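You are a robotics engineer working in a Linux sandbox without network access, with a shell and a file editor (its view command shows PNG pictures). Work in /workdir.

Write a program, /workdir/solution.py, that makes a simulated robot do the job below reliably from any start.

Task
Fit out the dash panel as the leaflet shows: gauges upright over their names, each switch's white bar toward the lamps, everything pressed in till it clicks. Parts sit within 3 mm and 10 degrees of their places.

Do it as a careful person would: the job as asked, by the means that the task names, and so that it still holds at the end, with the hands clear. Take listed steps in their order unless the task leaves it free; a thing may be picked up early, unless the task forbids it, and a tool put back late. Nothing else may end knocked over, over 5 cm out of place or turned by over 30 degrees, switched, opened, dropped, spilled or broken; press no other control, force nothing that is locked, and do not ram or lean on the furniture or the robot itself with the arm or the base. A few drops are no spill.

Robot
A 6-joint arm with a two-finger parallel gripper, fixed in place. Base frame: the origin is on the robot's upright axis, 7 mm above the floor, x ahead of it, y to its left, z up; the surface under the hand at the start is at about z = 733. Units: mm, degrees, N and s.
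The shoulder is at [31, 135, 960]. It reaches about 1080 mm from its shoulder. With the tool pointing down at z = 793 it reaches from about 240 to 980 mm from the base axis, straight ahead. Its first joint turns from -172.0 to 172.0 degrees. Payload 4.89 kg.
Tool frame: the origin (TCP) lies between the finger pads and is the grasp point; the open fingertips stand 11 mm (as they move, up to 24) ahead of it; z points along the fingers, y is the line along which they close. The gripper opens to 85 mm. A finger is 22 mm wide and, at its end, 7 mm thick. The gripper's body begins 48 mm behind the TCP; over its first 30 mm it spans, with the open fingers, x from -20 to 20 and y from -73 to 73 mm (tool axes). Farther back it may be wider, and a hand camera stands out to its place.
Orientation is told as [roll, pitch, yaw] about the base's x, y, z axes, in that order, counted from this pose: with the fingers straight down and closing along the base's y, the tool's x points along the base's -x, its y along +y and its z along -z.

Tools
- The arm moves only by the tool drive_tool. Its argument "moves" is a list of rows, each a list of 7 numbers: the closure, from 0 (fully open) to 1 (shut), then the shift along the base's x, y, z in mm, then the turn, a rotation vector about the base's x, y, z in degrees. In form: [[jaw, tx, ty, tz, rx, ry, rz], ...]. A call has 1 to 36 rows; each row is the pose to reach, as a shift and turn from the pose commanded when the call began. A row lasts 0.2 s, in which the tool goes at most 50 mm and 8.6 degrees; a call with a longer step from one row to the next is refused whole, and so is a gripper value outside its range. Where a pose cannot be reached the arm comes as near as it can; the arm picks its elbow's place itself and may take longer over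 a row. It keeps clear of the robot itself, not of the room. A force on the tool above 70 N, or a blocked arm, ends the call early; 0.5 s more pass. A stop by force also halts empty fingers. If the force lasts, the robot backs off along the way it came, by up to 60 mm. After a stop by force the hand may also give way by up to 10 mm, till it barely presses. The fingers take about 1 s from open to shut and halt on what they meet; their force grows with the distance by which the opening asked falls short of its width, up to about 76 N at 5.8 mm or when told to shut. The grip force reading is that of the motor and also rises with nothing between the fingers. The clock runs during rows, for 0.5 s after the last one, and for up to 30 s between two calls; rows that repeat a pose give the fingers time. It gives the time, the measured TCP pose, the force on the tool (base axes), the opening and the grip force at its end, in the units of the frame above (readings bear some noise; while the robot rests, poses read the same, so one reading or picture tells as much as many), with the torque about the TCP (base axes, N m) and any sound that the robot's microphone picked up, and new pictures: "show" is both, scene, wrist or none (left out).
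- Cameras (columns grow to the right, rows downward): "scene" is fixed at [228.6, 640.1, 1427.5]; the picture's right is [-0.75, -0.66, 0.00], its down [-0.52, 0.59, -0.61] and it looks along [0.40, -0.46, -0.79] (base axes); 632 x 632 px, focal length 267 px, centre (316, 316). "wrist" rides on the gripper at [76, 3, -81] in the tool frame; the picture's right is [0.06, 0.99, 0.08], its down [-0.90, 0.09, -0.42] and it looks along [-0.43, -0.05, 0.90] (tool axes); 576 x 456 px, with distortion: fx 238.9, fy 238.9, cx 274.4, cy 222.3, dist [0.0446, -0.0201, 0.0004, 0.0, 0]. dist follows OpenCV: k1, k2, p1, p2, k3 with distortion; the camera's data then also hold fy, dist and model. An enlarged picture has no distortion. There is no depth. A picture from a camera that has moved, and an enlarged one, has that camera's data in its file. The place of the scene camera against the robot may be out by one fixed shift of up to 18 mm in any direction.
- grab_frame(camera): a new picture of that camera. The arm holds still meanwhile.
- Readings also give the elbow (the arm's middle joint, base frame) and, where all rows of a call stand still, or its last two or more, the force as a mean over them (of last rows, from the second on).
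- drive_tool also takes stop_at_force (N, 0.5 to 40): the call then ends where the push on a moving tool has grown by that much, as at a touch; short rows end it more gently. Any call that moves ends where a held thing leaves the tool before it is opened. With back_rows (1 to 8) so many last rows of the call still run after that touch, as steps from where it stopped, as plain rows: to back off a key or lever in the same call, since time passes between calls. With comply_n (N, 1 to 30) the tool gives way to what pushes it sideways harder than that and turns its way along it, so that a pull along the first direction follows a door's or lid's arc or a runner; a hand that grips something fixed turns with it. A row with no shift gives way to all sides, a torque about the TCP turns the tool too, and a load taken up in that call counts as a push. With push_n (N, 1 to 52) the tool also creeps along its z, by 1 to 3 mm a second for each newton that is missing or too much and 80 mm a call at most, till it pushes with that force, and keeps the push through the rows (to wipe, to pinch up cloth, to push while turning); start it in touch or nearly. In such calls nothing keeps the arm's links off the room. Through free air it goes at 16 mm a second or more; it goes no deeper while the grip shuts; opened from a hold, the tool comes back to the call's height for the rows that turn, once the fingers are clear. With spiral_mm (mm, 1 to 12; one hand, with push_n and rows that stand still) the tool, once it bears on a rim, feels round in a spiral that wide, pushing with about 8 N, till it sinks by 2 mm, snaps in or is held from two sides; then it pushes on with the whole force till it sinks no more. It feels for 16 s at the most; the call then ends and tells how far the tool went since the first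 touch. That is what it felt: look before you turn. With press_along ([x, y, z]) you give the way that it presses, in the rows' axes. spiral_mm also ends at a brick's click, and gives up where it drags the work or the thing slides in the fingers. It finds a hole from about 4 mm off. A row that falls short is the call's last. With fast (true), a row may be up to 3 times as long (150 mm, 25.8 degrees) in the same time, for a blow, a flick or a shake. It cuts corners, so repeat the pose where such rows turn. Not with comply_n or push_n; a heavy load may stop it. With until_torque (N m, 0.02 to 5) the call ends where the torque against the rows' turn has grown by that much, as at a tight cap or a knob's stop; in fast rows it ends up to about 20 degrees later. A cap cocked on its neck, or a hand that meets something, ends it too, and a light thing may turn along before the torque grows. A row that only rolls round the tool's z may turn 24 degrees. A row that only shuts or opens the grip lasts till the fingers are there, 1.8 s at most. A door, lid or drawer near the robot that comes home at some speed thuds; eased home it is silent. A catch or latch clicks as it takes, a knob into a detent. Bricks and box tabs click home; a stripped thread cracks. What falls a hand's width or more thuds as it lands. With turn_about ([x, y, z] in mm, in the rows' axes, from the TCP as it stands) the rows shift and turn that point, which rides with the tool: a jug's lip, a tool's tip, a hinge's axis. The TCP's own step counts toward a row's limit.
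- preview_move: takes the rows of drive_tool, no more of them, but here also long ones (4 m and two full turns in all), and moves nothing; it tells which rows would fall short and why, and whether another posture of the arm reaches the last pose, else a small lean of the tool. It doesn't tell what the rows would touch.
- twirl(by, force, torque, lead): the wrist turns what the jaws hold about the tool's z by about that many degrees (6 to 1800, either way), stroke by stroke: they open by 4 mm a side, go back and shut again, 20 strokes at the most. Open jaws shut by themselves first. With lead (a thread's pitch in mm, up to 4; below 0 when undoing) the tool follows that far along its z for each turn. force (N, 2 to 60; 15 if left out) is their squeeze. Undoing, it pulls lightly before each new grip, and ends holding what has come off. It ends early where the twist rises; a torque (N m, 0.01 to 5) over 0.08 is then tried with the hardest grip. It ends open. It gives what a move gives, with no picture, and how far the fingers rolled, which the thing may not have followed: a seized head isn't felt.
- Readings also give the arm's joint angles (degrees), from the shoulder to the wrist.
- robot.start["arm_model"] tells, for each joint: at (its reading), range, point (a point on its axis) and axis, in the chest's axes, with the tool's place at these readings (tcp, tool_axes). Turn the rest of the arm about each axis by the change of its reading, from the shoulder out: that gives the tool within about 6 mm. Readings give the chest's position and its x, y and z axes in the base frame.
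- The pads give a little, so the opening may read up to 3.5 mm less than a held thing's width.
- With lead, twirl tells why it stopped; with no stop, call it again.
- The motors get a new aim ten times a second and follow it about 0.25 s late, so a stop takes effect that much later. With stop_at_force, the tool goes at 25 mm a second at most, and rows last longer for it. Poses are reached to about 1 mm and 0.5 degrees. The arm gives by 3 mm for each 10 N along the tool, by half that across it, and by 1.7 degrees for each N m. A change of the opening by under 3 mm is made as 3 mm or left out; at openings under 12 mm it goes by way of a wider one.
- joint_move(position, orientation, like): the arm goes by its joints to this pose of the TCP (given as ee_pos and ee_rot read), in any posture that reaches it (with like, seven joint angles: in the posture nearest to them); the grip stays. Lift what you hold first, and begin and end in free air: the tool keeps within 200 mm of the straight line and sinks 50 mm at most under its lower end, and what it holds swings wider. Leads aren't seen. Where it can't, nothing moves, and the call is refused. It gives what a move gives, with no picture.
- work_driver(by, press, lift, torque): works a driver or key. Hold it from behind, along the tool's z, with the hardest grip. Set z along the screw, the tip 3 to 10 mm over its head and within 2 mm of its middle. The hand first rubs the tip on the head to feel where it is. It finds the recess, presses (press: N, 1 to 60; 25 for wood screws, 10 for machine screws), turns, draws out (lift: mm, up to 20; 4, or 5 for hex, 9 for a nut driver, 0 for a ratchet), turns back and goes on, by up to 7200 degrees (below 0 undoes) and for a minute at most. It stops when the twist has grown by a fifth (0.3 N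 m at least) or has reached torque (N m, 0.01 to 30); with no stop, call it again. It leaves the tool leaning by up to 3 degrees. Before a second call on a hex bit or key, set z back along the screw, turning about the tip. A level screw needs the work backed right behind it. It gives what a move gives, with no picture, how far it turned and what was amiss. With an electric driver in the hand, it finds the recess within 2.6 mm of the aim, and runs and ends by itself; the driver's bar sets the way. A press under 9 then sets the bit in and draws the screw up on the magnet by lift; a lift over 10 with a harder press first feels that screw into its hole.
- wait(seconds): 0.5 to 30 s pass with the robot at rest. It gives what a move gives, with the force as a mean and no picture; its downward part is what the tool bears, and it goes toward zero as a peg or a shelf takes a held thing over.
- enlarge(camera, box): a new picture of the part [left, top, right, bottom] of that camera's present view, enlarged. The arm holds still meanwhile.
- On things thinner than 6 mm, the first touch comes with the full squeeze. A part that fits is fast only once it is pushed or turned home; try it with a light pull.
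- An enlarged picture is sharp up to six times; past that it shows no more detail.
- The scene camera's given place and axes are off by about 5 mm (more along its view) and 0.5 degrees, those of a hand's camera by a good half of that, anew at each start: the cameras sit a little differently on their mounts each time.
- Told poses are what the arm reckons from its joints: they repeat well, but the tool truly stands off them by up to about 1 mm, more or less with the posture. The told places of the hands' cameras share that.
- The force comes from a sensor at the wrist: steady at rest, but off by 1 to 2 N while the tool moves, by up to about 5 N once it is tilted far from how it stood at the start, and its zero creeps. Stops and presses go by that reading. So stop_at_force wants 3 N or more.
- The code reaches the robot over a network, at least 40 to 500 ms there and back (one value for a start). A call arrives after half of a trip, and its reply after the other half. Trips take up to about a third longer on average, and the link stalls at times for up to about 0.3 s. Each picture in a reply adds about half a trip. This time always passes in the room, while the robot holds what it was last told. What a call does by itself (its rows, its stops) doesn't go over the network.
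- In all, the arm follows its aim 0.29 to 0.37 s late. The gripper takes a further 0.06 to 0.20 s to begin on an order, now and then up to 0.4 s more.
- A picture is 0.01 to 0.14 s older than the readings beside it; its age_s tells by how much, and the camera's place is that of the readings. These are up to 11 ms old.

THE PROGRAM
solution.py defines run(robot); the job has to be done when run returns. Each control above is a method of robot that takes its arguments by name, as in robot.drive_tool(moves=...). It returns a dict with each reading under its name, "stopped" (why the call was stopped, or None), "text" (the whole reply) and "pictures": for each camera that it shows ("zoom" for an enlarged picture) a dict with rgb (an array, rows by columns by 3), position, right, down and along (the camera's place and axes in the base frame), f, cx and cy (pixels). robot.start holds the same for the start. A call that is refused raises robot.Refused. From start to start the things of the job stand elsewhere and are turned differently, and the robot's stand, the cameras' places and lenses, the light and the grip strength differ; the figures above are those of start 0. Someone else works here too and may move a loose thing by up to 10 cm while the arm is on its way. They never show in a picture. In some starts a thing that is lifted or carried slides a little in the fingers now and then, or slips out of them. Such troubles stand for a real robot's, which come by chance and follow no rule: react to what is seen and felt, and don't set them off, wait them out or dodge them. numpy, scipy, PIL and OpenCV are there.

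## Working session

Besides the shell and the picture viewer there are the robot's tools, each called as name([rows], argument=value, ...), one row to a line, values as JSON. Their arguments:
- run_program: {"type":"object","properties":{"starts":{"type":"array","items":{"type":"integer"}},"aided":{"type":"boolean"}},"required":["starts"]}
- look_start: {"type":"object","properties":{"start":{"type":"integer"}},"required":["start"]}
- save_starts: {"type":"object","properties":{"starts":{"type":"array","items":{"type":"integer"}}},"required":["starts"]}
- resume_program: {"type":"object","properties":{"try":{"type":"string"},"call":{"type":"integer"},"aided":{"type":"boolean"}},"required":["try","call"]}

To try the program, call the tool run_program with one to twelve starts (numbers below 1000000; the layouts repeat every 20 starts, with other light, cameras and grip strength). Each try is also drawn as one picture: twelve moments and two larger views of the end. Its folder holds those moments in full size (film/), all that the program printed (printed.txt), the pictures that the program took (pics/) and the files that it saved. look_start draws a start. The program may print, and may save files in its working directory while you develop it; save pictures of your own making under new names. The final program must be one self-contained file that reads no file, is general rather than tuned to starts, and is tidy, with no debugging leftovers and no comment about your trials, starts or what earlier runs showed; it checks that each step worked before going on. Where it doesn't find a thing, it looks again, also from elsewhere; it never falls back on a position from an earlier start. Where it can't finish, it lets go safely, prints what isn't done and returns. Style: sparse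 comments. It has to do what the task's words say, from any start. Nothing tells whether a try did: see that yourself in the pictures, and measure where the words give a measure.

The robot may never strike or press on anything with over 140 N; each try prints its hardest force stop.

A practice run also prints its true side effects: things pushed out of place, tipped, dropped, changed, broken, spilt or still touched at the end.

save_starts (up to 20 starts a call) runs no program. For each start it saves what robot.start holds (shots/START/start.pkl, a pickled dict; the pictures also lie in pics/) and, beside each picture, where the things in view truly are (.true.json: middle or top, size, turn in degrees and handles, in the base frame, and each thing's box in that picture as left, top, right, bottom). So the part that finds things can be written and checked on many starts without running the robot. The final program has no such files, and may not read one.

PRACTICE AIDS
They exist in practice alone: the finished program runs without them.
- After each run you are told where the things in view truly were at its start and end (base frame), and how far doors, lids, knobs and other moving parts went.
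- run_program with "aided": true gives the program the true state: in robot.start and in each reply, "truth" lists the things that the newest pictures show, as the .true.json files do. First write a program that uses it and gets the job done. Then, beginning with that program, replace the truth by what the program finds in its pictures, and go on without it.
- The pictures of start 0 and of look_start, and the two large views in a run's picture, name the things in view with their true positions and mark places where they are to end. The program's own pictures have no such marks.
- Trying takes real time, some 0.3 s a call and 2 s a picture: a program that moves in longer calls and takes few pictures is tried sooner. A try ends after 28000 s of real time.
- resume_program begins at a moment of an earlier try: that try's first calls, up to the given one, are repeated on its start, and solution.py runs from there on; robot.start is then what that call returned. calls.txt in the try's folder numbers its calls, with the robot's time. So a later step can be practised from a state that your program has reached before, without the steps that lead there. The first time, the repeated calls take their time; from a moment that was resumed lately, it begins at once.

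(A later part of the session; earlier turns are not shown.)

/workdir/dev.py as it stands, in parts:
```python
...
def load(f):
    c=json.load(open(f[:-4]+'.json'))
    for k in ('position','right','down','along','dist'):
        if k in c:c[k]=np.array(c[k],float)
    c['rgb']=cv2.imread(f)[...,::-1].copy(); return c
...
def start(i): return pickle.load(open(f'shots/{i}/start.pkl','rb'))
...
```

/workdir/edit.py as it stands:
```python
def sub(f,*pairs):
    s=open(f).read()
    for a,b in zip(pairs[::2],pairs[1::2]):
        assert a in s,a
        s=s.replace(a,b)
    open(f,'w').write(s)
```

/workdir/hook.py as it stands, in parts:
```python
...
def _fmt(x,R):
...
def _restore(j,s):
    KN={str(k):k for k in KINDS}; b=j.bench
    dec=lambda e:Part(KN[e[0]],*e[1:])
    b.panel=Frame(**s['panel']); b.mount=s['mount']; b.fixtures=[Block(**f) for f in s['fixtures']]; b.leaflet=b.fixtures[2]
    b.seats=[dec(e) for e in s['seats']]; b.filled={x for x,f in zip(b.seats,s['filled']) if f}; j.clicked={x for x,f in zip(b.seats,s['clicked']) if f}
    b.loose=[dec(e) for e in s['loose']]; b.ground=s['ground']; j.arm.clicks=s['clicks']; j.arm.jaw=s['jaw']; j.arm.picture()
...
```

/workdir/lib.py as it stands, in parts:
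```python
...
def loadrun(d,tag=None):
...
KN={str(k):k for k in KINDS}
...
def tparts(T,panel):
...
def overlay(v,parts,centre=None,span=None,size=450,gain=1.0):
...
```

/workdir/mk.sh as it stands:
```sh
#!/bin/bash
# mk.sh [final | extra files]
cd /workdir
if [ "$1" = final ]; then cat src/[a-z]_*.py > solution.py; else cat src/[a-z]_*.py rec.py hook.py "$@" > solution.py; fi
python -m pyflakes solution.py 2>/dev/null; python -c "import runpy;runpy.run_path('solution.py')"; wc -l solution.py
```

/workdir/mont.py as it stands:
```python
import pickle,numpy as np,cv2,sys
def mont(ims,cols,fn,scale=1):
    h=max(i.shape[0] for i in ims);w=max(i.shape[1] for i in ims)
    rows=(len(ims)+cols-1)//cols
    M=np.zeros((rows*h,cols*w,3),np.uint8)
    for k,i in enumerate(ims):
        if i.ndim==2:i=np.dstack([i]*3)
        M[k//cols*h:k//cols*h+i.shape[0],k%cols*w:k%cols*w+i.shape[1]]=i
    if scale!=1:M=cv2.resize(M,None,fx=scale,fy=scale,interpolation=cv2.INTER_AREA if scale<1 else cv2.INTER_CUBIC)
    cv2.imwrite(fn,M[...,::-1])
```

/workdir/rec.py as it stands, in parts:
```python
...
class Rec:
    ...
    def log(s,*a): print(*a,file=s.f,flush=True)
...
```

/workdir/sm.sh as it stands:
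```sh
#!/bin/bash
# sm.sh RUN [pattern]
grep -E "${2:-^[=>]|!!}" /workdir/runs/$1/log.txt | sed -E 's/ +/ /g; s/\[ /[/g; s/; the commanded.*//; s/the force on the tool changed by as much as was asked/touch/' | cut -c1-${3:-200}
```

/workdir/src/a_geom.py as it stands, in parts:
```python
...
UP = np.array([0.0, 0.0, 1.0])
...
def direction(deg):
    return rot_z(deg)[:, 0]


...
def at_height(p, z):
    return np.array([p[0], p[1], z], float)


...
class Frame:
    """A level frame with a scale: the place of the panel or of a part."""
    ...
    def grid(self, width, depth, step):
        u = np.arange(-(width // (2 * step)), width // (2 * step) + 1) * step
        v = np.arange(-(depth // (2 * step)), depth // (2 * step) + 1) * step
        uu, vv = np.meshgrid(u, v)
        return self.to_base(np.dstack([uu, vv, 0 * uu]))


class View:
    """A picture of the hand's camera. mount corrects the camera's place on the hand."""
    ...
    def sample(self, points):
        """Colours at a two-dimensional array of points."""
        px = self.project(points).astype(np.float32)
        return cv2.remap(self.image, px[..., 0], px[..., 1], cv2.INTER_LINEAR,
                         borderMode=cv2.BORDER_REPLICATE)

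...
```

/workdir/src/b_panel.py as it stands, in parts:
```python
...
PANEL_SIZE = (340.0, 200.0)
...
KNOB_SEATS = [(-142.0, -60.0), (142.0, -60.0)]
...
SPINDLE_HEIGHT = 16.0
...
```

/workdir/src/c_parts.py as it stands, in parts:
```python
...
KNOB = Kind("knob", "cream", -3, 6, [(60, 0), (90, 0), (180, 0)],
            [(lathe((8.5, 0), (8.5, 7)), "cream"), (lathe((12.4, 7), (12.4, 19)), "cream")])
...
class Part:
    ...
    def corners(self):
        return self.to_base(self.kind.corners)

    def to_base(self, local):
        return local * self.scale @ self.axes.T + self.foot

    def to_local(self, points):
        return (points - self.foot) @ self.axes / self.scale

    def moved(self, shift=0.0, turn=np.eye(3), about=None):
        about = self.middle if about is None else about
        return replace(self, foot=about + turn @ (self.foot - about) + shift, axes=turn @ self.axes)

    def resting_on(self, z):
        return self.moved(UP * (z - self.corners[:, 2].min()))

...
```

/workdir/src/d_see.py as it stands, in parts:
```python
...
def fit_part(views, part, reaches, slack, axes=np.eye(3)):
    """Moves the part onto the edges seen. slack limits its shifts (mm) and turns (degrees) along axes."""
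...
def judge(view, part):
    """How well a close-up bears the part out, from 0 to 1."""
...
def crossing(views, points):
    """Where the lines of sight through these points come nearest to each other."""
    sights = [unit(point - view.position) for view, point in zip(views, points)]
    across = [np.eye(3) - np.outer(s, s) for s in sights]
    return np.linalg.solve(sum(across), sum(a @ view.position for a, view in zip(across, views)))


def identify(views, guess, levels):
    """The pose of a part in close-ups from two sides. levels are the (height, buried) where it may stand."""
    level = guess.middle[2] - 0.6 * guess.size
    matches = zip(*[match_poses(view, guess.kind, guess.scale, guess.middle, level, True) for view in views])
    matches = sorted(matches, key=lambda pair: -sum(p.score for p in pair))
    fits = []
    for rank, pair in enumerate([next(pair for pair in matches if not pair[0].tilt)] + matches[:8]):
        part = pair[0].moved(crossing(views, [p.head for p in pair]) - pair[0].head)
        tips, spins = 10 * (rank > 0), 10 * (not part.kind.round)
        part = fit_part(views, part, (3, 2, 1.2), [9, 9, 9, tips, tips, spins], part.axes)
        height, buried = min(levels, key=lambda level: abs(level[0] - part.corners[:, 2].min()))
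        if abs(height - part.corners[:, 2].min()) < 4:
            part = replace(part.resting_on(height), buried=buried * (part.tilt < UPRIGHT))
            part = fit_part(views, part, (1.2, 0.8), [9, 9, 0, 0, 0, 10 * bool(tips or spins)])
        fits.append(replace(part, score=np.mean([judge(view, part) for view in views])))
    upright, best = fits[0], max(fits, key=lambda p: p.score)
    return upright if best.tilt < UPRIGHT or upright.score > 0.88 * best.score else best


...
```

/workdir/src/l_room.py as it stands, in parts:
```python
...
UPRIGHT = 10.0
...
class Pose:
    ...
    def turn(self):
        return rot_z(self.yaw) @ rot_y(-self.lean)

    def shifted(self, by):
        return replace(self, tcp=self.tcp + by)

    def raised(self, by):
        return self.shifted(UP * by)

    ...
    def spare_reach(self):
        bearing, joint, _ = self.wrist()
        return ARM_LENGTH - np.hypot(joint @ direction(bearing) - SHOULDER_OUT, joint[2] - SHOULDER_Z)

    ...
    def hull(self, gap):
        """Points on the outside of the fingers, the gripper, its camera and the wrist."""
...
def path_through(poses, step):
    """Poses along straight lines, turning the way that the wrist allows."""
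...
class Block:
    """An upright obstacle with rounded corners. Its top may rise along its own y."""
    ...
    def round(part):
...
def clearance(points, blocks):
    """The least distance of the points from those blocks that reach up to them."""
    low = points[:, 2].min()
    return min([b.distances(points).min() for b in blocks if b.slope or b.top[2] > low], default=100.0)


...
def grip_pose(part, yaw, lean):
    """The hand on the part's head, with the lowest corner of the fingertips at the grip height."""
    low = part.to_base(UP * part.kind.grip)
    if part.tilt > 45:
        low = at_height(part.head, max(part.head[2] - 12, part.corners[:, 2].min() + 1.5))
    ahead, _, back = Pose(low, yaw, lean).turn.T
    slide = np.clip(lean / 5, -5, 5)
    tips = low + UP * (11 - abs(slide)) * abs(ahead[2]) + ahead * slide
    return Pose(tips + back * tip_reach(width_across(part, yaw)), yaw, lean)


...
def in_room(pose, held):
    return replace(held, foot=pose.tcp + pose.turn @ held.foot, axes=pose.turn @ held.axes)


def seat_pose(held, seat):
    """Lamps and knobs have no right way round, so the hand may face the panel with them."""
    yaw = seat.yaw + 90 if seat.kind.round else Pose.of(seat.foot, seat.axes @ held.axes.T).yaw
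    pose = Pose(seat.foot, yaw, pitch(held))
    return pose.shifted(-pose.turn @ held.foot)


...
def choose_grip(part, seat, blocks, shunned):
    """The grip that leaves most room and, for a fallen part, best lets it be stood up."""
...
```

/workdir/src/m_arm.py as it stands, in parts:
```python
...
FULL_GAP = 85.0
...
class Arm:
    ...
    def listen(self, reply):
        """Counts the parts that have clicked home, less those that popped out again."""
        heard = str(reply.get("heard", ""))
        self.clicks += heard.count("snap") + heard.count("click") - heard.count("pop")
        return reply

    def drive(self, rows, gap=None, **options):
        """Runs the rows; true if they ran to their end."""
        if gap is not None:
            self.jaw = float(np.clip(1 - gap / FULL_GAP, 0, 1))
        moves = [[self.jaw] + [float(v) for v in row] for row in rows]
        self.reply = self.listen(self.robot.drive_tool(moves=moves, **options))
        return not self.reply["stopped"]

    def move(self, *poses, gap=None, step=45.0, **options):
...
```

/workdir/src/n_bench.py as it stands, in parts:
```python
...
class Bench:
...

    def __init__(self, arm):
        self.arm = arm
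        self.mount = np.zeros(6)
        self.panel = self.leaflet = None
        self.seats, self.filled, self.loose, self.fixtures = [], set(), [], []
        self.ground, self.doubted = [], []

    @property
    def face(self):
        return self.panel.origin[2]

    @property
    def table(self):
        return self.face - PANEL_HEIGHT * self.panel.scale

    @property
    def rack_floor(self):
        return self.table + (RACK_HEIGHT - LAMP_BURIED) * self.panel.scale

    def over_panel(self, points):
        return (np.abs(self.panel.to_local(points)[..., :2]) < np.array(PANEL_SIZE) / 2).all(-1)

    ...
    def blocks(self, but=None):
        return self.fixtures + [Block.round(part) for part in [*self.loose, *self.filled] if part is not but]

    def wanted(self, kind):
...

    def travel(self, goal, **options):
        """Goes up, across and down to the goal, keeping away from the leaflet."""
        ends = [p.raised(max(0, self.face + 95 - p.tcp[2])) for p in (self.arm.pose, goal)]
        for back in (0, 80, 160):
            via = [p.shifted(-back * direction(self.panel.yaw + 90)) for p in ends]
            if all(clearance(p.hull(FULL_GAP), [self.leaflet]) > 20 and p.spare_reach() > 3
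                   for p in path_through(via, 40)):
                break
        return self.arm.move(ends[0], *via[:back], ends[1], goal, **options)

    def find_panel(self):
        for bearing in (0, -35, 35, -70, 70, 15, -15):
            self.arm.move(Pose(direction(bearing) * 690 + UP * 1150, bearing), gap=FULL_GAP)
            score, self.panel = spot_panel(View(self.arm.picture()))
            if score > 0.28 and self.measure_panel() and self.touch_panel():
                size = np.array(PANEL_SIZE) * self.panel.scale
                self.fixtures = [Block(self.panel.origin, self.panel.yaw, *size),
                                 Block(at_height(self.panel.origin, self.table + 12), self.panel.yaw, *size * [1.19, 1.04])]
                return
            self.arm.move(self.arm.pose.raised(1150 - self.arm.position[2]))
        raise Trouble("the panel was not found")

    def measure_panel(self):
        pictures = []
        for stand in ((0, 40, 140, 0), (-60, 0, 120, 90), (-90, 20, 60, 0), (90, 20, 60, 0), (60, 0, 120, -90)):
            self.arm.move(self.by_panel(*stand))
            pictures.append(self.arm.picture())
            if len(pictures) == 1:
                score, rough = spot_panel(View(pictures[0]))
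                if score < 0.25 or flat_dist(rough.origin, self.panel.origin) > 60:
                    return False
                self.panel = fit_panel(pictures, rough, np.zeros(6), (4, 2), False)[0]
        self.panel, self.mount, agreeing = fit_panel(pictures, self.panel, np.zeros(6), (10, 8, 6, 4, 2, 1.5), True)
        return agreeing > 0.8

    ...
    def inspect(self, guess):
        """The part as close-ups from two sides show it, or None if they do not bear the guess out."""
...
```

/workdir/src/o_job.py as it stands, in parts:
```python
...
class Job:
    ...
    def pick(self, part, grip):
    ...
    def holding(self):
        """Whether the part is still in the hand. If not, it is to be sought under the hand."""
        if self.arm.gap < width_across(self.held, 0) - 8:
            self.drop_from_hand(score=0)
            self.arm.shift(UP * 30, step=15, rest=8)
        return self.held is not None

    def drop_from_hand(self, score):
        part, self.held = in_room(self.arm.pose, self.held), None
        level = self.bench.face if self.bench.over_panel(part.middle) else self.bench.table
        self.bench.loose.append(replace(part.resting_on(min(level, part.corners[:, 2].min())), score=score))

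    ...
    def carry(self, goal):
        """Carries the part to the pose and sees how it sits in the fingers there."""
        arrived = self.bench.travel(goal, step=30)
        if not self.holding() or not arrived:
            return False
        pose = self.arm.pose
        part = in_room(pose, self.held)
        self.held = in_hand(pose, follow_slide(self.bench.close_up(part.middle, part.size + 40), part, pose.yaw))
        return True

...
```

```bash
cd /workdir && cat dev.py | head -40; python - <<'EOF'
from lib import *
ims=[]
for s in range(20):
    st=pickle.load(open(f'shots/{s}/start.pkl','rb'))
    p=dict(st['pictures']['scene']); p['hand']=(np.zeros(3),np.eye(3),0)
    v=View(p)
    T=json.load(open(glob.glob(f'shots/{s}/pics/*scene.true.json')[0]))
    if s==0: print(T if isinstance(T,dict) and 0 else [t['name'] for t in (T['things'] if isinstance(T,dict) else T)])
    g=Frame(np.array([780,250,750.]),-90).grid(1500,800,3.75)[::-1]
    im=v.sample(g); im=(im*1.4).clip(0,255).astype(np.uint8); cv2.putText(im,str(s),(5,20),0,0.7,(255,255,0),2); ims.append(im)
M=np.vstack([np.hstack(ims[i:i+4]) for i in range(0,20,4)]); cv2.imwrite('v/all20.png',M[...,::-1]); print(M.shape)
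EOF
```

```text
import json,glob,os
from mont import *
from base import *
def load(f):
    c=json.load(open(f[:-4]+'.json'))
    for k in ('position','right','down','along','dist'):
        if k in c:c[k]=np.array(c[k],float)
    c['rgb']=cv2.imread(f)[...,::-1].copy(); return c
def ortho(c,o,yaw,w,h,res):
    u=(np.arange(int(w/res))-(int(w/res)-1)/2)*res; v=-(np.arange(int(h/res))-(int(h/res)-1)/2)*res
    U,V=np.meshgrid(u,v); R=Rz(yaw)
    P=np.array(o,float)+U[...,None]*R[:,0]+V[...,None]*R[:,1]
    m=project(c,P).astype(np.float32)
    return cv2.remap(c['rgb'],m[...,0],m[...,1],cv2.INTER_CUBIC)
def start(i): return pickle.load(open(f'shots/{i}/start.pkl','rb'))
def truth(i): return json.load(open(f'shots/{i%20}/pics/000_scene.true.json'))['things']
['fuel gauge', 'oil gauge', 'water gauge', 'volts gauge', 'green warning lamp', 'red warning lamp', 'blue warning lamp', 'orange warning lamp', 'black rocker switch', 'black rocker switch', 'red rocker switch', 'black rocker switch', 'black rocker switch', 'cream knob', 'cream knob']
(1065, 1604, 3)
```

View /workdir/v/all20.png

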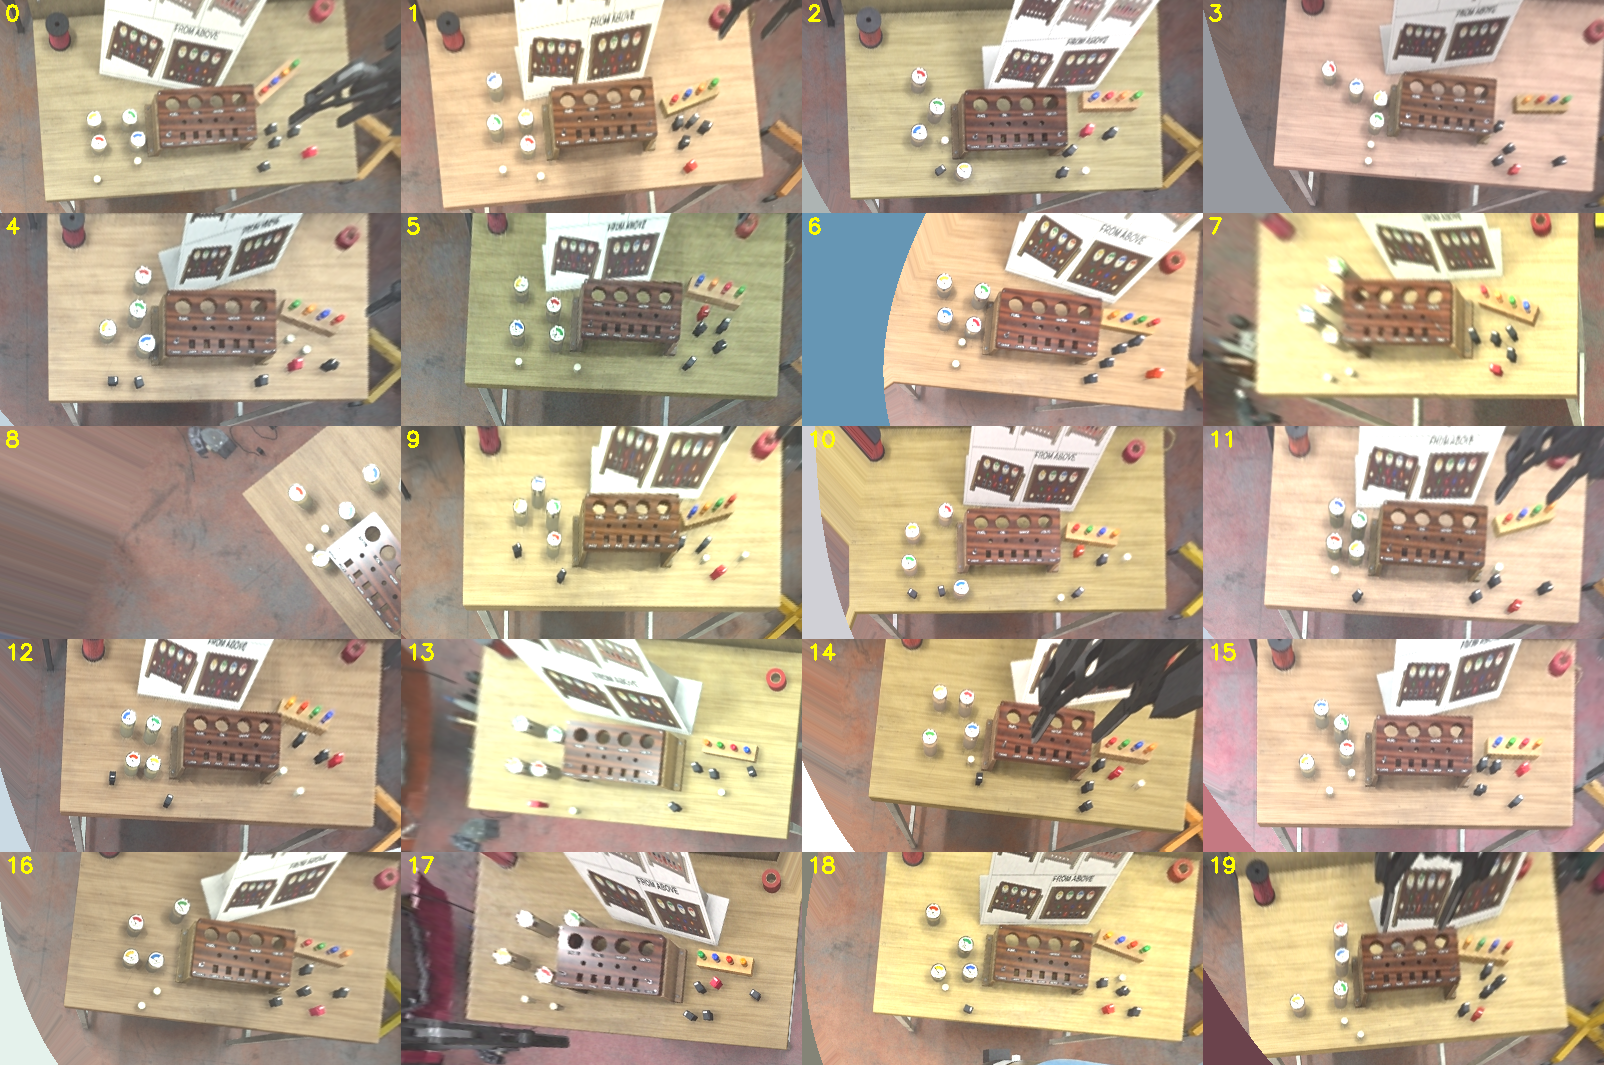

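```bash
cd /workdir && ./sm.sh 013_start0 "^= (inspect|edge_support|follow_slide|judge)|CPU|!!" 400 | sed -E 's/^= inspect.*-> /I /; s/^= edge_support (<[a-z ]*).*(err[^>]*)> ->/E \1 \2/; s/^= follow_slide <([a-z ]*) (\[[^]]*\] y[-0-9]* t[0-9]*).*-> <[a-z ]*/F \1 \2 -> /; s/^ # ([0-9]*).*!!/#\1 /' | cut -c1-170 | head -130
```

```text
#14 stopped in row 27: touch
#24 out of reach, approached as far as the arm can: row 10 (row 10: joint 3 at its end (1 is at the shoulder); short by 9.0 mm and 0.0 degrees)
I <yellow gauge [730.9 651.2 752.9] y-61 t0 s0.77 | err [-0.1 0.2 -0.1] y-59 t0>
E <yellow gauge  err [-0.6 -0.2 -0.1] y-59 t0 0.78
F yellow gauge [764.4 375.9 827.8] y-86 t0 -> [764.4 375.9 827.8] y-86 t0 s0.77 | err [-0.6 -0.1 -0.2] y-85 t0>
#40 stopped in row 15: touch
#42 heard: snap
I <green gauge [729.6 524.6 758.8] y-132 t0 s0.78 | err [-0.4 -0.4 0.8] y-132 t0>
E <green gauge  err [-0.9 0.1 0.8] y-132 t0 0.84
F green gauge [769.8 299.1 834.5] y-86 t0 -> [769.8 299.1 834.5] y-85 t0 s0.78 | err [-0.2 -0.9 0.5] y-86 t0>
#60 stopped in row 19: touch
#62 heard: snap
I <blue gauge [654.1 495.3 752.6] y-82 t0 s0.63 | err [1.1 0.3 -3.4] y-83 t0>
E <blue gauge  err [1.4 0.1 -3.4] y-83 t0 0.64
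F blue gauge [775.3 222.4 831.6] y-86 t0 -> [775.3 222.4 831.6] y-85 t0 s0.63 | err [0.3 0.4 -3.4] y-87 t0>
#86 stopped in row 10: touch
#88 heard: snap
I <red gauge [643.7 634.5 754.9] y-104 t0 s0.72 | err [-0.3 -0.5 -0.1] y-104 t0>
E <red gauge  err [-0.8 -0.7 -0.1] y-104 t0 0.85
F red gauge [781.2 146.5 830.1] y-86 t0 -> [781.2 146.5 830.1] y-86 t0 s0.72 | err [-0.8 -0.5 0.1] y-86 t0>
#103 stopped in row 7: touch
#104 stopped in row 30: it sank and bears again, or is held from two sides
I <green lamp [934. -79.3 758.9] y0 t0 s0.80 | err [-0. 0.7 0.9] y153 t0>
E <green lamp  err [0.1 0.9 0.9] y153 t0 0.88
F green lamp [698.7 338.9 825.9] y25 t1 -> [698.7 338.9 825.9] y25 t1 s0.80 | err [-0.3 -0.1 0.9] y-173 t1>
#123 stopped in row 11: touch
I <red lamp [838.6 32.8 758.9] y0 t0 s0.81 | err [0.6 -0.2 0.9] y-36 t0>
E <red lamp  err [0.2 0.3 0.9] y-36 t0 0.86
F red lamp [703.1 283.4 825.5] y14 t0 -> [703.1 283.4 825.5] y14 t0 s0.81 | err [-0.9 0.4 0.5] y-22 t2>
#143 stopped in row 11: touch
#144 heard: snap
I <blue lamp [870.9 -4.9 758.9] y0 t0 s0.77 | err [0.9 0.1 0.9] y79 t0>
E <blue lamp  err [-0. 0.6 0.9] y79 t0 0.90
F blue lamp [707.2 228.6 825.6] y14 t0 -> [707.2 228.6 825.6] y14 t0 s0.77 | err [-0.8 -0.4 0.6] y93 t0>
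#161 stopped in row 11: touch
#162 heard: snap
I <orange lamp [902. -42.2 758.9] y0 t0 s0.84 | err [0. -0.2 0.9] y-100 t0>
E <orange lamp  err [-0.1 -0. 0.9] y-100 t0 0.85
F orange lamp [711. 173.7 825.7] y14 t0 -> [711. 173.7 825.7] y14 t0 s0.84 | err [-1. -0.3 0.7] y-86 t0>
#181 stopped in row 11: touch
#182 heard: snap
= judge <yellow gauge [763.5 376.8 788.4] y-83 t0 s0.00 | err [-0.5 0.8 0.4] y-85 t0> -> 0.28
= judge <green gauge [769.3 299.3 782.5] y-86 t0 s0.00 | err [-0.7 0.3 0.5] y-86 t0> -> 0.71
= judge <blue gauge [774.9 223.3 784.4] y-88 t0 s0.00 | err [-0.1 0.3 0.4] y-88 t0> -> 0.74
= judge <red gauge [780.5 147.2 786.4] y-86 t0 s0.00 | err [-0.5 1.2 0.4] y-86 t0> -> 0.05
= judge <green lamp [698.8 338.6 796.3] y-86 t0 s0.00 | err [-0.2 -0.4 0.3] y-173 t0> -> 0.79
= judge <red lamp [703.7 284.3 796.3] y-86 t0 s0.00 | err [0.7 0.3 0.3] y-24 t0> -> 0.77
= judge <blue lamp [707.7 228.8 796.3] y-86 t0 s0.00 | err [0.7 -0.2 0.3] y93 t0> -> 0.79
= judge <orange lamp [710.8 174. 796.3] y-86 t0 s0.00 | err [-0.2 0. 0.3] y-86 t0> -> 0.73
= judge <red gauge [780.4 147.4 786.4] y-86 t0 s0.00 | err [-0.6 1.4 0.4] y-86 t0> -> 0.65
I <black switch [568.3 19.1 749.4] y-64 t0 s0.66 | err [0.3 0.1 0.4] y-64 t0>
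E <black switch  err [-17.8 -52.8 0.4] y-63 t0 0.04
I <black switch [593.7 95.5 749.4] y-60 t0 s0.60 | err [0.7 0.5 0.4] y-60 t0>
E <black switch  err [0.5 0.5 0.4] y-60 t0 0.90
F black switch [651.3 342.5 824.7] y-85 t0 -> [651.3 342.5 824.7] y-85 t0 s0.60 | err [0.3 0.5 -0.3] y-85 t0>
#218 stopped in row 10: touch
#228 stopped in row 11: touch
#232 heard: snap
I <black switch [700.4 -93.1 749.4] y-96 t0 s0.59 | err [0.4 -0.1 0.4] y-96 t0>
E <black switch  err [0.3 -0.3 0.4] y-96 t0 0.87
F black switch [654.8 298.5 824.2] y-86 t0 -> [654.8 298.5 824.2] y-86 t0 s0.59 | err [0.8 -0.5 0.2] y-86 t0>
#252 stopped in row 10: touch
#261 stopped in row 11: touch
#263 heard: snap
I <red switch [621.7 -151.2 749.4] y-76 t0 s0.84 | err [0.7 -0.2 0.4] y-76 t0>
E <red switch  err [0.4 -0.2 0.4] y-76 t0 0.89
#277 stopped in row 6: the held thing left the tool
#278 heard: thud, thud
#287 out of reach, approached as far as the arm can: row 10 (row 10: joint 3 at its end (1 is at the shoulder); short by 7.0 mm and 0.0 degrees)
#295 out of reach, approached as far as the arm can: row 25 (row 25: joint 3 at its end (1 is at the shoulder); short by 27.0 mm and 0.0 degrees)
I <black switch [708.8 -7.9 749.4] y-76 t0 s0.62 | err [0.8 0.1 0.4] y-77 t0>
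E <black switch  err [0.8 0.2 0.4] y-77 t0 0.87
F black switch [660.6 207.6 824.6] y-85 t0 -> [661.1 207.7 819.3] y-85 t1 s0.62 | err [1.1 -0.3 0.3] y-85 t1>
#313 stopped in row 10: touch
#322 stopped in row 11: touch
#325 heard: snap
I <black switch [658. -20.9 749.4] y-94 t0 s0.62 | err [-0. 0.1 0.4] y-95 t0>
E <black switch  err [-0.2 0.1 0.4] y-95 t0 0.87
F black switch [665.2 163. 824.2] y-86 t0 -> [665.2 163. 824.2] y-86 t0 s0.62 | err [0.2 0. 0.2] y-86 t0>
#342 stopped in row 10: touch
#344 heard: snap
I <cream knob [522.3 640.1 742.4] y0 t0 s0.84 | err [0.3 0.1 -0.6] y-75 t0>
E <cream knob  err [0.4 0.3 -0.6] y-75 t0 0.96
F cream knob [654.7 393.1 833.4] y-26 t0 -> [654.7 393.1 833.4] y-26 t0 s0.84 | err [0.7 0.1 -0.6] y-101 t1>
#363 stopped in row 8: touch
#373 stopped in row 10: touch
#376 heard: snap
I <cream knob [590.4 488.7 742.4] y0 t0 s0.80 | err [0.4 -0.3 -0.6] y-39 t0>
E <cream knob  err [0.4 -0.3 -0.6] y-39 t0 0.95
F cream knob [674.6 113.9 833. ] y-26 t0 -> [674.6 113.9 833. ] y-26 t0 s0.80 | err [0.6 -0.1 -1. ] y-65 t1>
#394 stopped in row 9: touch
#403 stopped in row 10: touch
#406 heard: snap
= judge <yellow gauge [763.5 376.8 788.4] y-86 t0 s0.00 | err [-0.5 0.8 0.4] y-85 t0> -> 0.32
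= judge <green gauge [769.2 299.3 782.5] y-86 t0 s0.00 | err [-0.8 0.3 0.5] y-86 t0> -> 0.73
= judge <blue gauge [774.8 223.3 784.4] y-88 t0 s0.00 | err [-0.2 0.3 0.4] y-88 t0> -> 0.72
= judge <red gauge [780.5 147.4 786.4] y-85 t0 s0.00 | err [-0.5 1.4 0.4] y-86 t0> -> 0.05
= judge <green lamp [699.4 339.3 796.3] y-86 t0 s0.00 | err [0.4 0.3 0.3] y-173 t0> -> 0.81
= judge <red lamp [703.7 284.2 796.3] y-86 t0 s0.00 | err [0.7 0.2 0.3] y-24 t0> -> 0.75
= judge <blue lamp [707.7 228.9 796.3] y-86 t0 s0.00 | err [0.7 -0.1 0.3] y93 t0> -> 0.79
= judge <orange lamp [710.9 174.1 796.3] y-86 t0 s0.00 | err [-0.1 0.1 0.3] y-86 t0> -> 0.71
= judge <black switch [651.3 343.7 795.7] y-86 t0 s0.00 | err [0.3 0.7 -0.3] y-86 t0> -> 0.38
= judge <black switch [654.3 298.4 795.7] y-86 t0 s0.00 | err [0.3 0.4 -0.3] y-86 t0> -> 0.53
= judge <black switch [661.3 207.5 795.7] y-86 t0 s0.00 | err [0.3 -0.5 -0.3] y-86 t0> -> 0.47
= judge <black switch [664.5 162.3 795.7] y-86 t0 s0.00 | err [0.5 0.3 -0.3] y-86 t0> -> 0.58
= judge <cream knob [654.6 393. 810.3] y-86 t0 s0.00 | err [0.6 0. -0.7] y-101 t0> -> 0.29
= judge <cream knob [675.1 113.9 810.3] y-86 t0 s0.00 | err [0.1 -0.1 -0.7] y-65 t0> -> 0.61
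= judge <red gauge [780.5 147.3 786.4] y-85 t0 s0.00 | err [-0.5 1.3 0.4] y-86 t0> -> 0.65
#426 out of reach, approached as far as the arm can: row 10 (row 10: joint 3 at its end (1 is at the shoulder); short by 8.0 mm and 0.0 degrees)
#434 out of reach, approached as far as the arm can: row 25 (row 25: joint 3 at its end (1 is at the shoulder); short by 26.0 mm and 0.0 degrees)
= judge <yellow gauge [763.4 376.6 788.4] y-86 t0 s0.00 | err [-0.6 0.6 0.4] y-85 t0> -> 0.36
= judge <green gauge [769.2 299.5 782.5] y-86 t0 s0.00 | err [-0.8 0.5 0.5] y-86 t0> -> 0.73
= judge <blue gauge [774.7 223.4 784.4] y-88 t0 s0.00 | err [-0.3 0.4 0.4] y-88 t0> -> 0.76
= judge <red gauge [780.4 147.4 786.4] y-85 t0 s0.00 | err [-0.6 1.4 0.4] y-86 t0> -> 0.05
= judge <green lamp [699.3 339.5 796.3] y-86 t0 s0.00 | err [0.3 0.5 0.3] y-173 t0> -> 0.82
= judge <red lamp [703.6 284.2 796.3] y-86 t0 s0.00 | err [0.6 0.2 0.3] y-24 t0> -> 0.75
= judge <blue lamp [707.6 228.8 796.3] y-86 t0 s0.00 | err [0.6 -0.2 0.3] y93 t0> -> 0.79
= judge <orange lamp [710.8 174.1 796.3] y-86 t0 s0.00 | err [-0.2 0.1 0.3] y-86 t0> -> 0.71
= judge <black switch [651.2 343.7 795.7] y-86 t0 s0.00 | err [0.2 0.7 -0.3] y-86 t0> -> 0.39
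= judge <black switch [654.2 298.4 795.7] y-86 t0 s0.00 | err [0.2 0.4 -0.3] y-86 t0> -> 0.53
= judge <black switch [661.2 207.6 795.7] y-86 t0 s0.00 | err [0.2 -0.4 -0.3] y-86 t0> -> 0.47
= judge <black switch [664.5 162.4 795.7] y-86 t0 s0.00 | err [0.5 0.4 -0.3] y-86 t0> -> 0.58
= judge <cream knob [654.5 393.1 810.3] y-86 t0 s0.00 | err [0.5 0.1 -0.7] y-101 t0> -> 0.28
= judge <cream knob [675. 113.9 810.3] y-86 t0 s0.00 | err [0. -0.1 -0.7] y-65 t0> -> 0.61
= judge <red gauge [780.6 147.2 786.4] y-85 t0 s0.00 | err [-0.4 1.2 0.4] y-86 t0> -> 0.65
#454 out of reach, approached as far as the arm can: row 10 (row 10: joint 3 at its end (1 is at the shoulder); short by 9.0 mm and 0.0 degrees)
#462 out of reach, approached as far as the arm can: row 25 (row 25: joint 3 at its end (1 is at the shoulder); short by 27.0 mm and 0.0 degrees)
= judge <yellow gauge [763.5 376.9 788.4] y-85 t0 s0.00 | err [-0.5 0.9 0.4] y-85 t0> -> 0.34
= judge <green gauge [769.2 299.2 782.5] y-86 t0 s0.00 | err [-0.8 0.2 0.5] y-86 t0> -> 0.72
= judge <blue gauge [774.7 223.2 784.4] y-88 t0 s0.00 | err [-0.3 0.2 0.4] y-88 t0> -> 0.76
```

```bash
cd /workdir && python - <<'EOF'
from lib import *
P,panel,mount=loadrun('013_start0','find blue gauge')
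print([(p['i'],p['who']) for p in P])
V=[View(p,mount) for p in P if 'inspect' in p['who']]
t=[p for p in tparts(P[-1]['truth'],panel) if p.kind is KN['blue gauge']][0]
table=panel.origin[2]-66*panel.scale
r=identify(V,t,[(table,0)])
print(t.foot,r.foot,r.score,table)
print([judge(v,t) for v in V])
ims=[overlay(v,[p],t.middle,110) for p in (t,r) for v in V]
cv2.imwrite('v/a.png',np.hstack(ims)[...,::-1])
EOF
grep -A3 "> find  blue gauge" -A8 runs/013_start0/log.txt | cut -c1-250
```

```text
[(21, 'picture<look_round<find'), (22, 'close_up<close_up<inspect<find'), (23, 'close_up<close_up<inspect<find')]
[653. 495. 733.] [652.97 494.73 733.  ] 0.7710101141229131 733.0007220352129
[0.7824088869367454, 0.7196871406760196]
> find  blue gauge
  # 66 135.0 move<travel<find [626.6, 539.1, 897.4] [0.1, -0.2, 36.9] F [0.4, 0.1, -0.3] g 85.2 0.0
  # pic 21 picture<look_round<find
= look_round  blue gauge -> [<blue gauge [650.9 495.3 756.9] y-75 t0 s0.72 | err [-2.1  0.3  0.9] y-83 t0>]
  # pic 22 close_up<close_up<inspect<find
  # 69 138.7 move<travel<inspect [686.5, 458.7, 896.7] [-0.1, 0.1, 37.4] F [0.0, 0.6, -0.1] g 85.2 0.0
  # pic 23 close_up<close_up<inspect<find
= identify <blue gauge [650.9 495.3 756.9] y-75 t0 s0.72 | err [-2.1  0.3  0.9] y-83 t0> -> <blue gauge [654.1 495.3 752.6] y-82 t0 s0.63 | err [ 1.1  0.3 -3.4] y-83 t0>
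= inspect  <blue gauge [650.9 495.3 756.9] y-75 t0 s0.72 | err [-2.1  0.3  0.9] y-83 t0> -> <blue gauge [654.1 495.3 752.6] y-82 t0 s0.63 | err [ 1.1  0.3 -3.4] y-83 t0>
```

View /workdir/v/a.png

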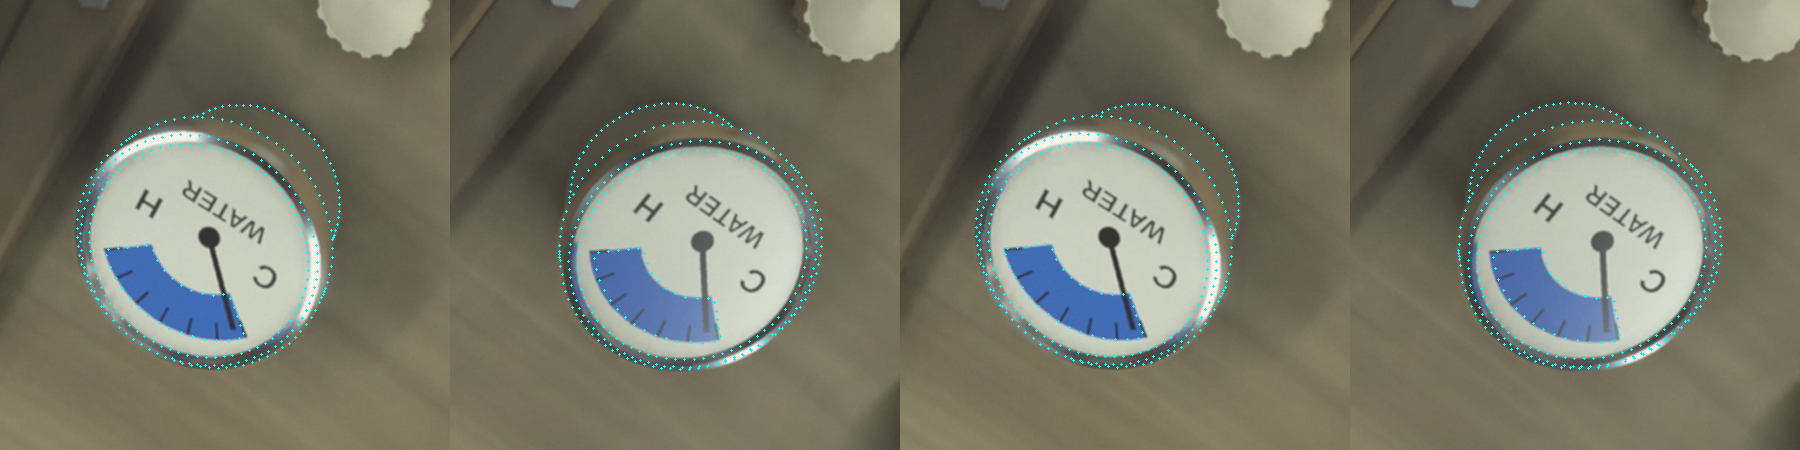

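```bash
cd /workdir && python - <<'EOF'
from edit import sub
sub('src/d_see.py','''    fits = []
    for rank, pair in enumerate([next(pair for pair in matches if not pair[0].tilt)] + matches[:8]):
        part = pair[0].moved(crossing(views, [p.head for p in pair]) - pair[0].head)
        tips, spins = 10 * (rank > 0), 10 * (not part.kind.round)
        part = fit_part(views, part, (3, 2, 1.2), [9, 9, 9, tips, tips, spins], part.axes)
        height, buried = min(levels, key=lambda level: abs(level[0] - part.corners[:, 2].min()))
        if abs(height - part.corners[:, 2].min()) < 4:
            part = replace(part.resting_on(height), buried=buried * (part.tilt < UPRIGHT))
            part = fit_part(views, part, (1.2, 0.8), [9, 9, 0, 0, 0, 10 * bool(tips or spins)])
        fits.append(replace(part, score=np.mean([judge(view, part) for view in views])))
    upright, best = fits[0], max(fits, key=lambda p: p.score)
''','''    sight = np.mean([view.position for view in views], 0) - guess.middle
    fits = []
    for rank, pair in enumerate([next(pair for pair in matches if not pair[0].tilt)] + matches[:8]):
        tips, spins = 10 * (rank > 0), 10 * (not guess.kind.round)
        free = pair[0].moved(crossing(views, [p.head for p in pair]) - pair[0].head)
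        free = fit_part(views, free, (3, 2, 1.2), [9, 9, 9, tips, tips, spins], free.axes)
        height, buried = min(levels, key=lambda level: abs(level[0] - free.bottom))
        rested = free.moved(sight * (height - free.bottom) / sight[2])
        rested.buried = buried * (free.tilt < UPRIGHT)
        rested = fit_part(views, rested, (2, 1.2, 0.8), [9, 9, 0, 0, 0, max(tips, spins)])
        for part, trust in ((rested, 1), (free, 0.8)):
            fits.append(replace(part, score=trust * np.mean([judge(view, part) for view in views])))
    upright, best = (max(some, key=lambda p: p.score) for some in (fits[:2], fits))
''')
sub('src/c_parts.py','''    def to_base(self, local):
        return local * self.scale @ self.axes.T + self.foot
''','''    @property
    def bottom(self):
        return float(self.corners[:, 2].min())

    def to_base(self, local):
        return local * self.scale @ self.axes.T + self.foot
''','return self.moved(UP * (z - self.corners[:, 2].min()))','return self.moved(UP * (z - self.bottom))')
sub('src/l_room.py','part.corners[:, 2].min() + 1.5','part.bottom + 1.5')
sub('src/o_job.py','min(level, part.corners[:, 2].min())','min(level, part.bottom)',
 'arrived = self.bench.travel(goal, step=30)','arrived = self.arm.move(*self.bench.low_route(self.held, goal), step=25)')
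sub('src/n_bench.py','''    def travel(self, goal, **options):
        """Goes up, across and down to the goal, keeping away from the leaflet."""
        ends = [p.raised(max(0, self.face + 95 - p.tcp[2])) for p in (self.arm.pose, goal)]
        for back in (0, 80, 160):
            via = [p.shifted(-back * direction(self.panel.yaw + 90)) for p in ends]
            if all(clearance(p.hull(FULL_GAP), [self.leaflet]) > 20 and p.spare_reach() > 3
                   for p in path_through(via, 40)):
                break
        return self.arm.move(ends[0], *via[:back], ends[1], goal, **options)
''','''    def past_leaflet(self, start, goal):
        """A way from start to goal that swerves round the leaflet as far as it has to."""
        def room(poses):
            return min(min(clearance(p.hull(FULL_GAP), [self.leaflet]), p.spare_reach() + 17, 20) for p in poses)

        routes, needed = [], room([start, goal]) - 2
        for backs in sorted(itertools.product((0, 40, 90, 160), repeat=2), key=sum):
            via = [p.shifted(-back * direction(self.panel.yaw + 90)) for p, back in zip((start, goal), backs) if back]
            routes.append((room(path_through([start, *via, goal], 40)), [start, *via, goal]))
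            if routes[-1][0] >= needed:
                break
        return max(routes, key=lambda route: route[0])[1]

    def travel(self, goal, **options):
        """Goes up, across and down to the goal."""
        ends = [p.raised(max(0, self.face + 95 - p.tcp[2])) for p in (self.arm.pose, goal)]
        return self.arm.move(*self.past_leaflet(*ends), goal, **options)

    def low_route(self, held, goal):
        """The shortest way over what stands between the hand and the goal, so that a part has not far to fall."""
        start, blocks = self.arm.pose, self.blocks(but=self.leaflet)
        path = []
        for pose in [start] + path_through(self.past_leaflet(start, goal), 12):
            points = np.vstack([pose.hull(self.arm.gap), in_room(pose, held).corners])
            rise = next(rise for rise in itertools.count(0, 3) if clearance(points + UP * (rise - 10), blocks) > 20)
            path.append(pose.raised(rise))
        profile = [(i, pose.tcp[2]) for i, pose in enumerate(path)] + [(0, 0), (len(path) - 1, 0)]
        return [path[i] for i in sorted(ConvexHull(profile).vertices) if i < len(path)] + [goal]
''','''        return self.fixtures + [Block.round(part) for part in [*self.loose, *self.filled] if part is not but]
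''','''        return ([block for block in self.fixtures if block is not but]
                + [Block.round(part) for part in [*self.loose, *self.filled] if part is not but])
''','''                size = np.array(PANEL_SIZE) * self.panel.scale
                self.fixtures = [Block(self.panel.origin, self.panel.yaw, *size),
                                 Block(at_height(self.panel.origin, self.table + 12), self.panel.yaw, *size * [1.19, 1.04])]
                return
''','''                panel, size = self.panel, np.array(PANEL_SIZE) * self.panel.scale
                feet = Block(at_height(panel.origin, self.table + 12), panel.yaw, *size * [1.19, 1.04])
                spindles = [Block(panel.to_base([x, y, SPINDLE_HEIGHT]), 0, 6, 6, 3) for x, y in KNOB_SEATS]
                self.fixtures = [Block(panel.origin, panel.yaw, *size), feet, *spindles]
                return
''')
sub('hook.py',"b.leaflet=b.fixtures[2]","b.leaflet=[f for f in b.fixtures if f.slope][0]")
EOF
cat > drop.py <<'EOF'

_hook0=_hook
def _hook(R):
    _hook0(R)
    rng=np.random.default_rng(int(abs(R.start['ee_pos'][0])*1000+R.start['pictures']['scene']['rgb'].sum())%100000+SEED)
    carry=Job.carry; done=set(); ins=Job.insert
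    def insert(j,seat):
        if seat not in done and rng.random()<PDROP.get(seat.kind.name,0):
            done.add(seat)
            run_in = (SPINDLE_HEIGHT + KNOB.sunk if seat.kind is KNOB else seat.kind.sunk) * seat.scale
            path=path_through([j.arm.pose]+j.bench.low_route(j.held,seat_pose(j.held, seat).raised(run_in + 10)),25)
            k=int(rng.uniform(*WHERE)*len(path))
            a=j.arm; here,turn=a.position,a.turn
            rows=[[1.0 if i<k-2 else 1-(a.gap+8)/85,*map(float,np.r_[p.tcp - here, Rotation.from_matrix(p.turn @ turn.T).as_rotvec(degrees=True)])] for i,p in enumerate(path[:k+1])]
            a.reply=a.listen(R.drive_tool(moves=rows+rows[-1:]*3)); a.drive(np.zeros((6,6)),0,show='scene')
            R.log('= DROP',k,len(path),j.bench.panel.to_local(a.position).round(),_fmt(in_room(a.pose,j.held),R))
            j.holding(); return
        done.add(seat)
        ins(j,seat)
    Job.insert=insert
EOF
echo "SEED=0;PDROP=dict(gauge=1,lamp=1,switch=1,knob=1);WHERE=(0.15,0.9)" > p.py; ./mk.sh
```

```text
1576 solution.py
```

run_program(starts=[9,10], aided=true)

```text
start 9: the program ran to its end; ended at 584 s after 350 calls; force stops 0; side effects: none; picture: runs/015_start9/film.png
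truly, at the start (base frame, mm): fuel gauge middle [828.0, 555.0, 757.0], turned -31.0 degrees; oil gauge middle [808.0, 438.0, 763.0], turned -160.0 degrees; water gauge middle [893.0, 490.0, 761.0], turned -97.0 degrees; volts gauge middle [706.0, 436.0, 759.0], turned -124.0 degrees; green warning lamp middle [834.0, -148.0, 763.0], turned 131.0 degrees; red warning lamp middle [846.0, -192.0, 763.0], turned 101.0 degrees; blue warning lamp middle [809.0, -59.0, 763.0], turned -102.0 degrees; orange warning lamp middle [821.0, -103.0, 763.0], turned 105.0 degrees; black rocker switch middle [712.0, -25.0, 754.0], turned -99.0 degrees; black rocker switch middle [708.0, -112.0, 754.0], turned -129.0 degrees; red rocker switch middle [607.0, -165.0, 754.0], turned 123.0 degrees; black rocker switch middle [696.0, 568.0, 754.0], turned -159.0 degrees; black rocker switch middle [599.0, 407.0, 754.0], turned -128.0 degrees; cream knob middle [671.0, -263.0, 748.0], turned -115.0 degrees; cream knob middle [661.0, -122.0, 748.0], turned -97.0 degrees
truly, at the end (base frame, mm): fuel gauge middle [785.0, 285.0, 791.0], turned -89.0 degrees; oil gauge middle [783.0, 212.0, 785.0], turned -91.0 degrees; water gauge middle [782.0, 140.0, 787.0], turned -90.0 degrees; volts gauge middle [781.0, 68.0, 789.0], turned -91.0 degrees; green warning lamp middle [720.0, 255.0, 798.0], turned 173.0 degrees; red warning lamp middle [720.0, 203.0, 798.0], turned 120.0 degrees; blue warning lamp middle [719.0, 152.0, 798.0], turned -63.0 degrees; orange warning lamp middle [718.0, 100.0, 798.0], turned 124.0 degrees; black rocker switch middle [674.0, 93.0, 797.0], turned -91.0 degrees; black rocker switch middle [674.0, 136.0, 797.0], turned -90.0 degrees; red rocker switch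 middle [675.0, 178.0, 797.0], turned -91.0 degrees; black rocker switch middle [676.0, 263.0, 797.0], turned -91.0 degrees; black rocker switch middle [675.0, 221.0, 797.0], turned -91.0 degrees; cream knob middle [683.0, 309.0, 812.0], turned -87.0 degrees; cream knob middle [679.0, 47.0, 812.0], turned -78.0 degrees; leaflet middle [1001.0, 89.0, 866.0], turned -93.0 degrees
The panel is fitted out and every part clicked.

start 10: the program ran to its end; ended at 594 s after 367 calls; force stops 0; side effects: none; picture: runs/015_start10/film.png
truly, at the start (base frame, mm): fuel gauge middle [769.0, 575.0, 759.0], turned -88.0 degrees; oil gauge middle [648.0, 585.0, 765.0], turned -107.0 degrees; water gauge middle [561.0, 401.0, 763.0], turned -76.0 degrees; volts gauge middle [836.0, 455.0, 761.0], turned -138.0 degrees; green warning lamp middle [772.0, -62.0, 765.0], turned 57.0 degrees; red warning lamp middle [779.0, -15.0, 765.0], turned 77.0 degrees; blue warning lamp middle [765.0, -109.0, 765.0], turned -175.0 degrees; orange warning lamp middle [758.0, -156.0, 765.0], turned 22.0 degrees; black rocker switch middle [551.0, 577.0, 756.0], turned -32.0 degrees; black rocker switch middle [673.0, -123.0, 756.0], turned -97.0 degrees; red rocker switch middle [704.0, -36.0, 756.0], turned 88.0 degrees; black rocker switch middle [560.0, 470.0, 756.0], turned -76.0 degrees; black rocker switch middle [552.0, -31.0, 756.0], turned -133.0 degrees; cream knob middle [535.0, 30.0, 750.0], turned -88.0 degrees; cream knob middle [684.0, -215.0, 750.0], turned -108.0 degrees
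truly, at the end (base frame, mm): fuel gauge middle [776.0, 333.0, 793.0], turned -87.0 degrees; oil gauge middle [776.0, 259.0, 788.0], turned -90.0 degrees; water gauge middle [777.0, 185.0, 789.0], turned -89.0 degrees; volts gauge middle [777.0, 111.0, 791.0], turned -89.0 degrees; green warning lamp middle [711.0, 301.0, 801.0], turned 118.0 degrees; red warning lamp middle [711.0, 248.0, 801.0], turned 87.0 degrees; blue warning lamp middle [711.0, 195.0, 801.0], turned -115.0 degrees; orange warning lamp middle [712.0, 142.0, 801.0], turned 41.0 degrees; black rocker switch middle [665.0, 308.0, 800.0], turned -90.0 degrees; black rocker switch middle [666.0, 178.0, 800.0], turned -90.0 degrees; red rocker switch middle [666.0, 221.0, 800.0], turned -90.0 degrees; black rocker switch middle [666.0, 265.0, 800.0], turned -90.0 degrees; black rocker switch middle [666.0, 135.0, 800.0], turned -90.0 degrees; cream knob middle [672.0, 356.0, 815.0], turned -87.0 degrees; cream knob middle [673.0, 87.0, 815.0], turned -78.0 degrees; leaflet middle [973.0, 175.0, 870.0], turned -94.0 degrees
The panel is fitted out and every part clicked.
```

```bash
cd /workdir && cat > s2.sh <<'EOF'
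#!/bin/bash
# compact log
./sm.sh $1 "${2:-^= (inspect|DROP|choose_grip|free_place|pick|look_round)|^> (find|set_down|press_top|check)|CPU|!!.*(left|pop|thud|70 N|block)}" 900 | sed -E 's/^= inspect.*-> /I /; s/^= choose_grip.*-> /G /; s/^= pick.*-> /P /; s/^= look_round [a-z ]*->/L/; s/^= edge_support (<[a-z ]*).*(err[^>]*)> ->/E \1 \2/; s/^= follow_slide <([a-z ]*) (\[[^]]*\] y[-0-9]* t[0-9]*).*-> <[a-z ]*/F \1 \2 -> /; s/^ # ([0-9]*)[^!]*!!/#\1 /; s/<[a-z]* [a-z]* \[/</g; s/([0-9]{3})\.[0-9]?/\1/g' | cut -c1-${3:-170}
EOF
chmod +x s2.sh; ./s2.sh 015_start9 'CPU|!!.*(left|pop|thud|70 N|block|sank|reach)'; ./s2.sh 015_start10 'CPU|!!.*(left|pop|thud|70 N|block|sank|reach)'; ./mk.sh p.py drop.py
```

```text
#41 the tool went since the first touch: [-0.9, 0.1, -25.5] !!heard: snap !!stopped in row 16: it sank and bears again, or is held from two sides
#79 the tool went since the first touch: [-0.6, -0.5, -1.1] !!heard: snap !!stopped in row 30: it sank and bears again, or is held from two sides
#102 the tool went since the first touch: [-0.5, -0.2, -28.6] !!heard: snap !!stopped in row 16: it sank and bears again, or is held from two sides
#244 the tool went since the first touch: [-0.3, 0.6, -14.9] !!heard: snap !!stopped in row 16: it sank and bears again, or is held from two sides
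CPU 63.670009168
#24 out of reach, approached as far as the arm can: row 6 (row 6: joint 3 at its end (1 is at the shoulder); short by 7.0 mm and 0.0 degrees)
#45 the tool went since the first touch: [-0.6, -0.6, -25.8] !!heard: snap !!stopped in row 16: it sank and bears again, or is held from two sides
#64 the tool went since the first touch: [-0.4, -0.4, -0.8] !!heard: snap !!stopped in row 20: it sank and bears again, or is held from two sides
#90 the tool went since the first touch: [-0.4, -0.4, -0.8] !!heard: snap !!stopped in row 15: it sank and bears again, or is held from two sides
#110 the tool went since the first touch: [-0.6, -0.4, -0.7] !!heard: snap !!stopped in row 21: it sank and bears again, or is held from two sides
#185 the tool went since the first touch: [-0.8, -0.2, 0.1] !!stopped in row 30: it sank and bears again, or is held from two sides
#230 the tool went since the first touch: [-0.4, -0.3, -1.1] !!heard: snap !!stopped in row 30: it sank and bears again, or is held from two sides
CPU 62.123551941
1597 solution.py
```

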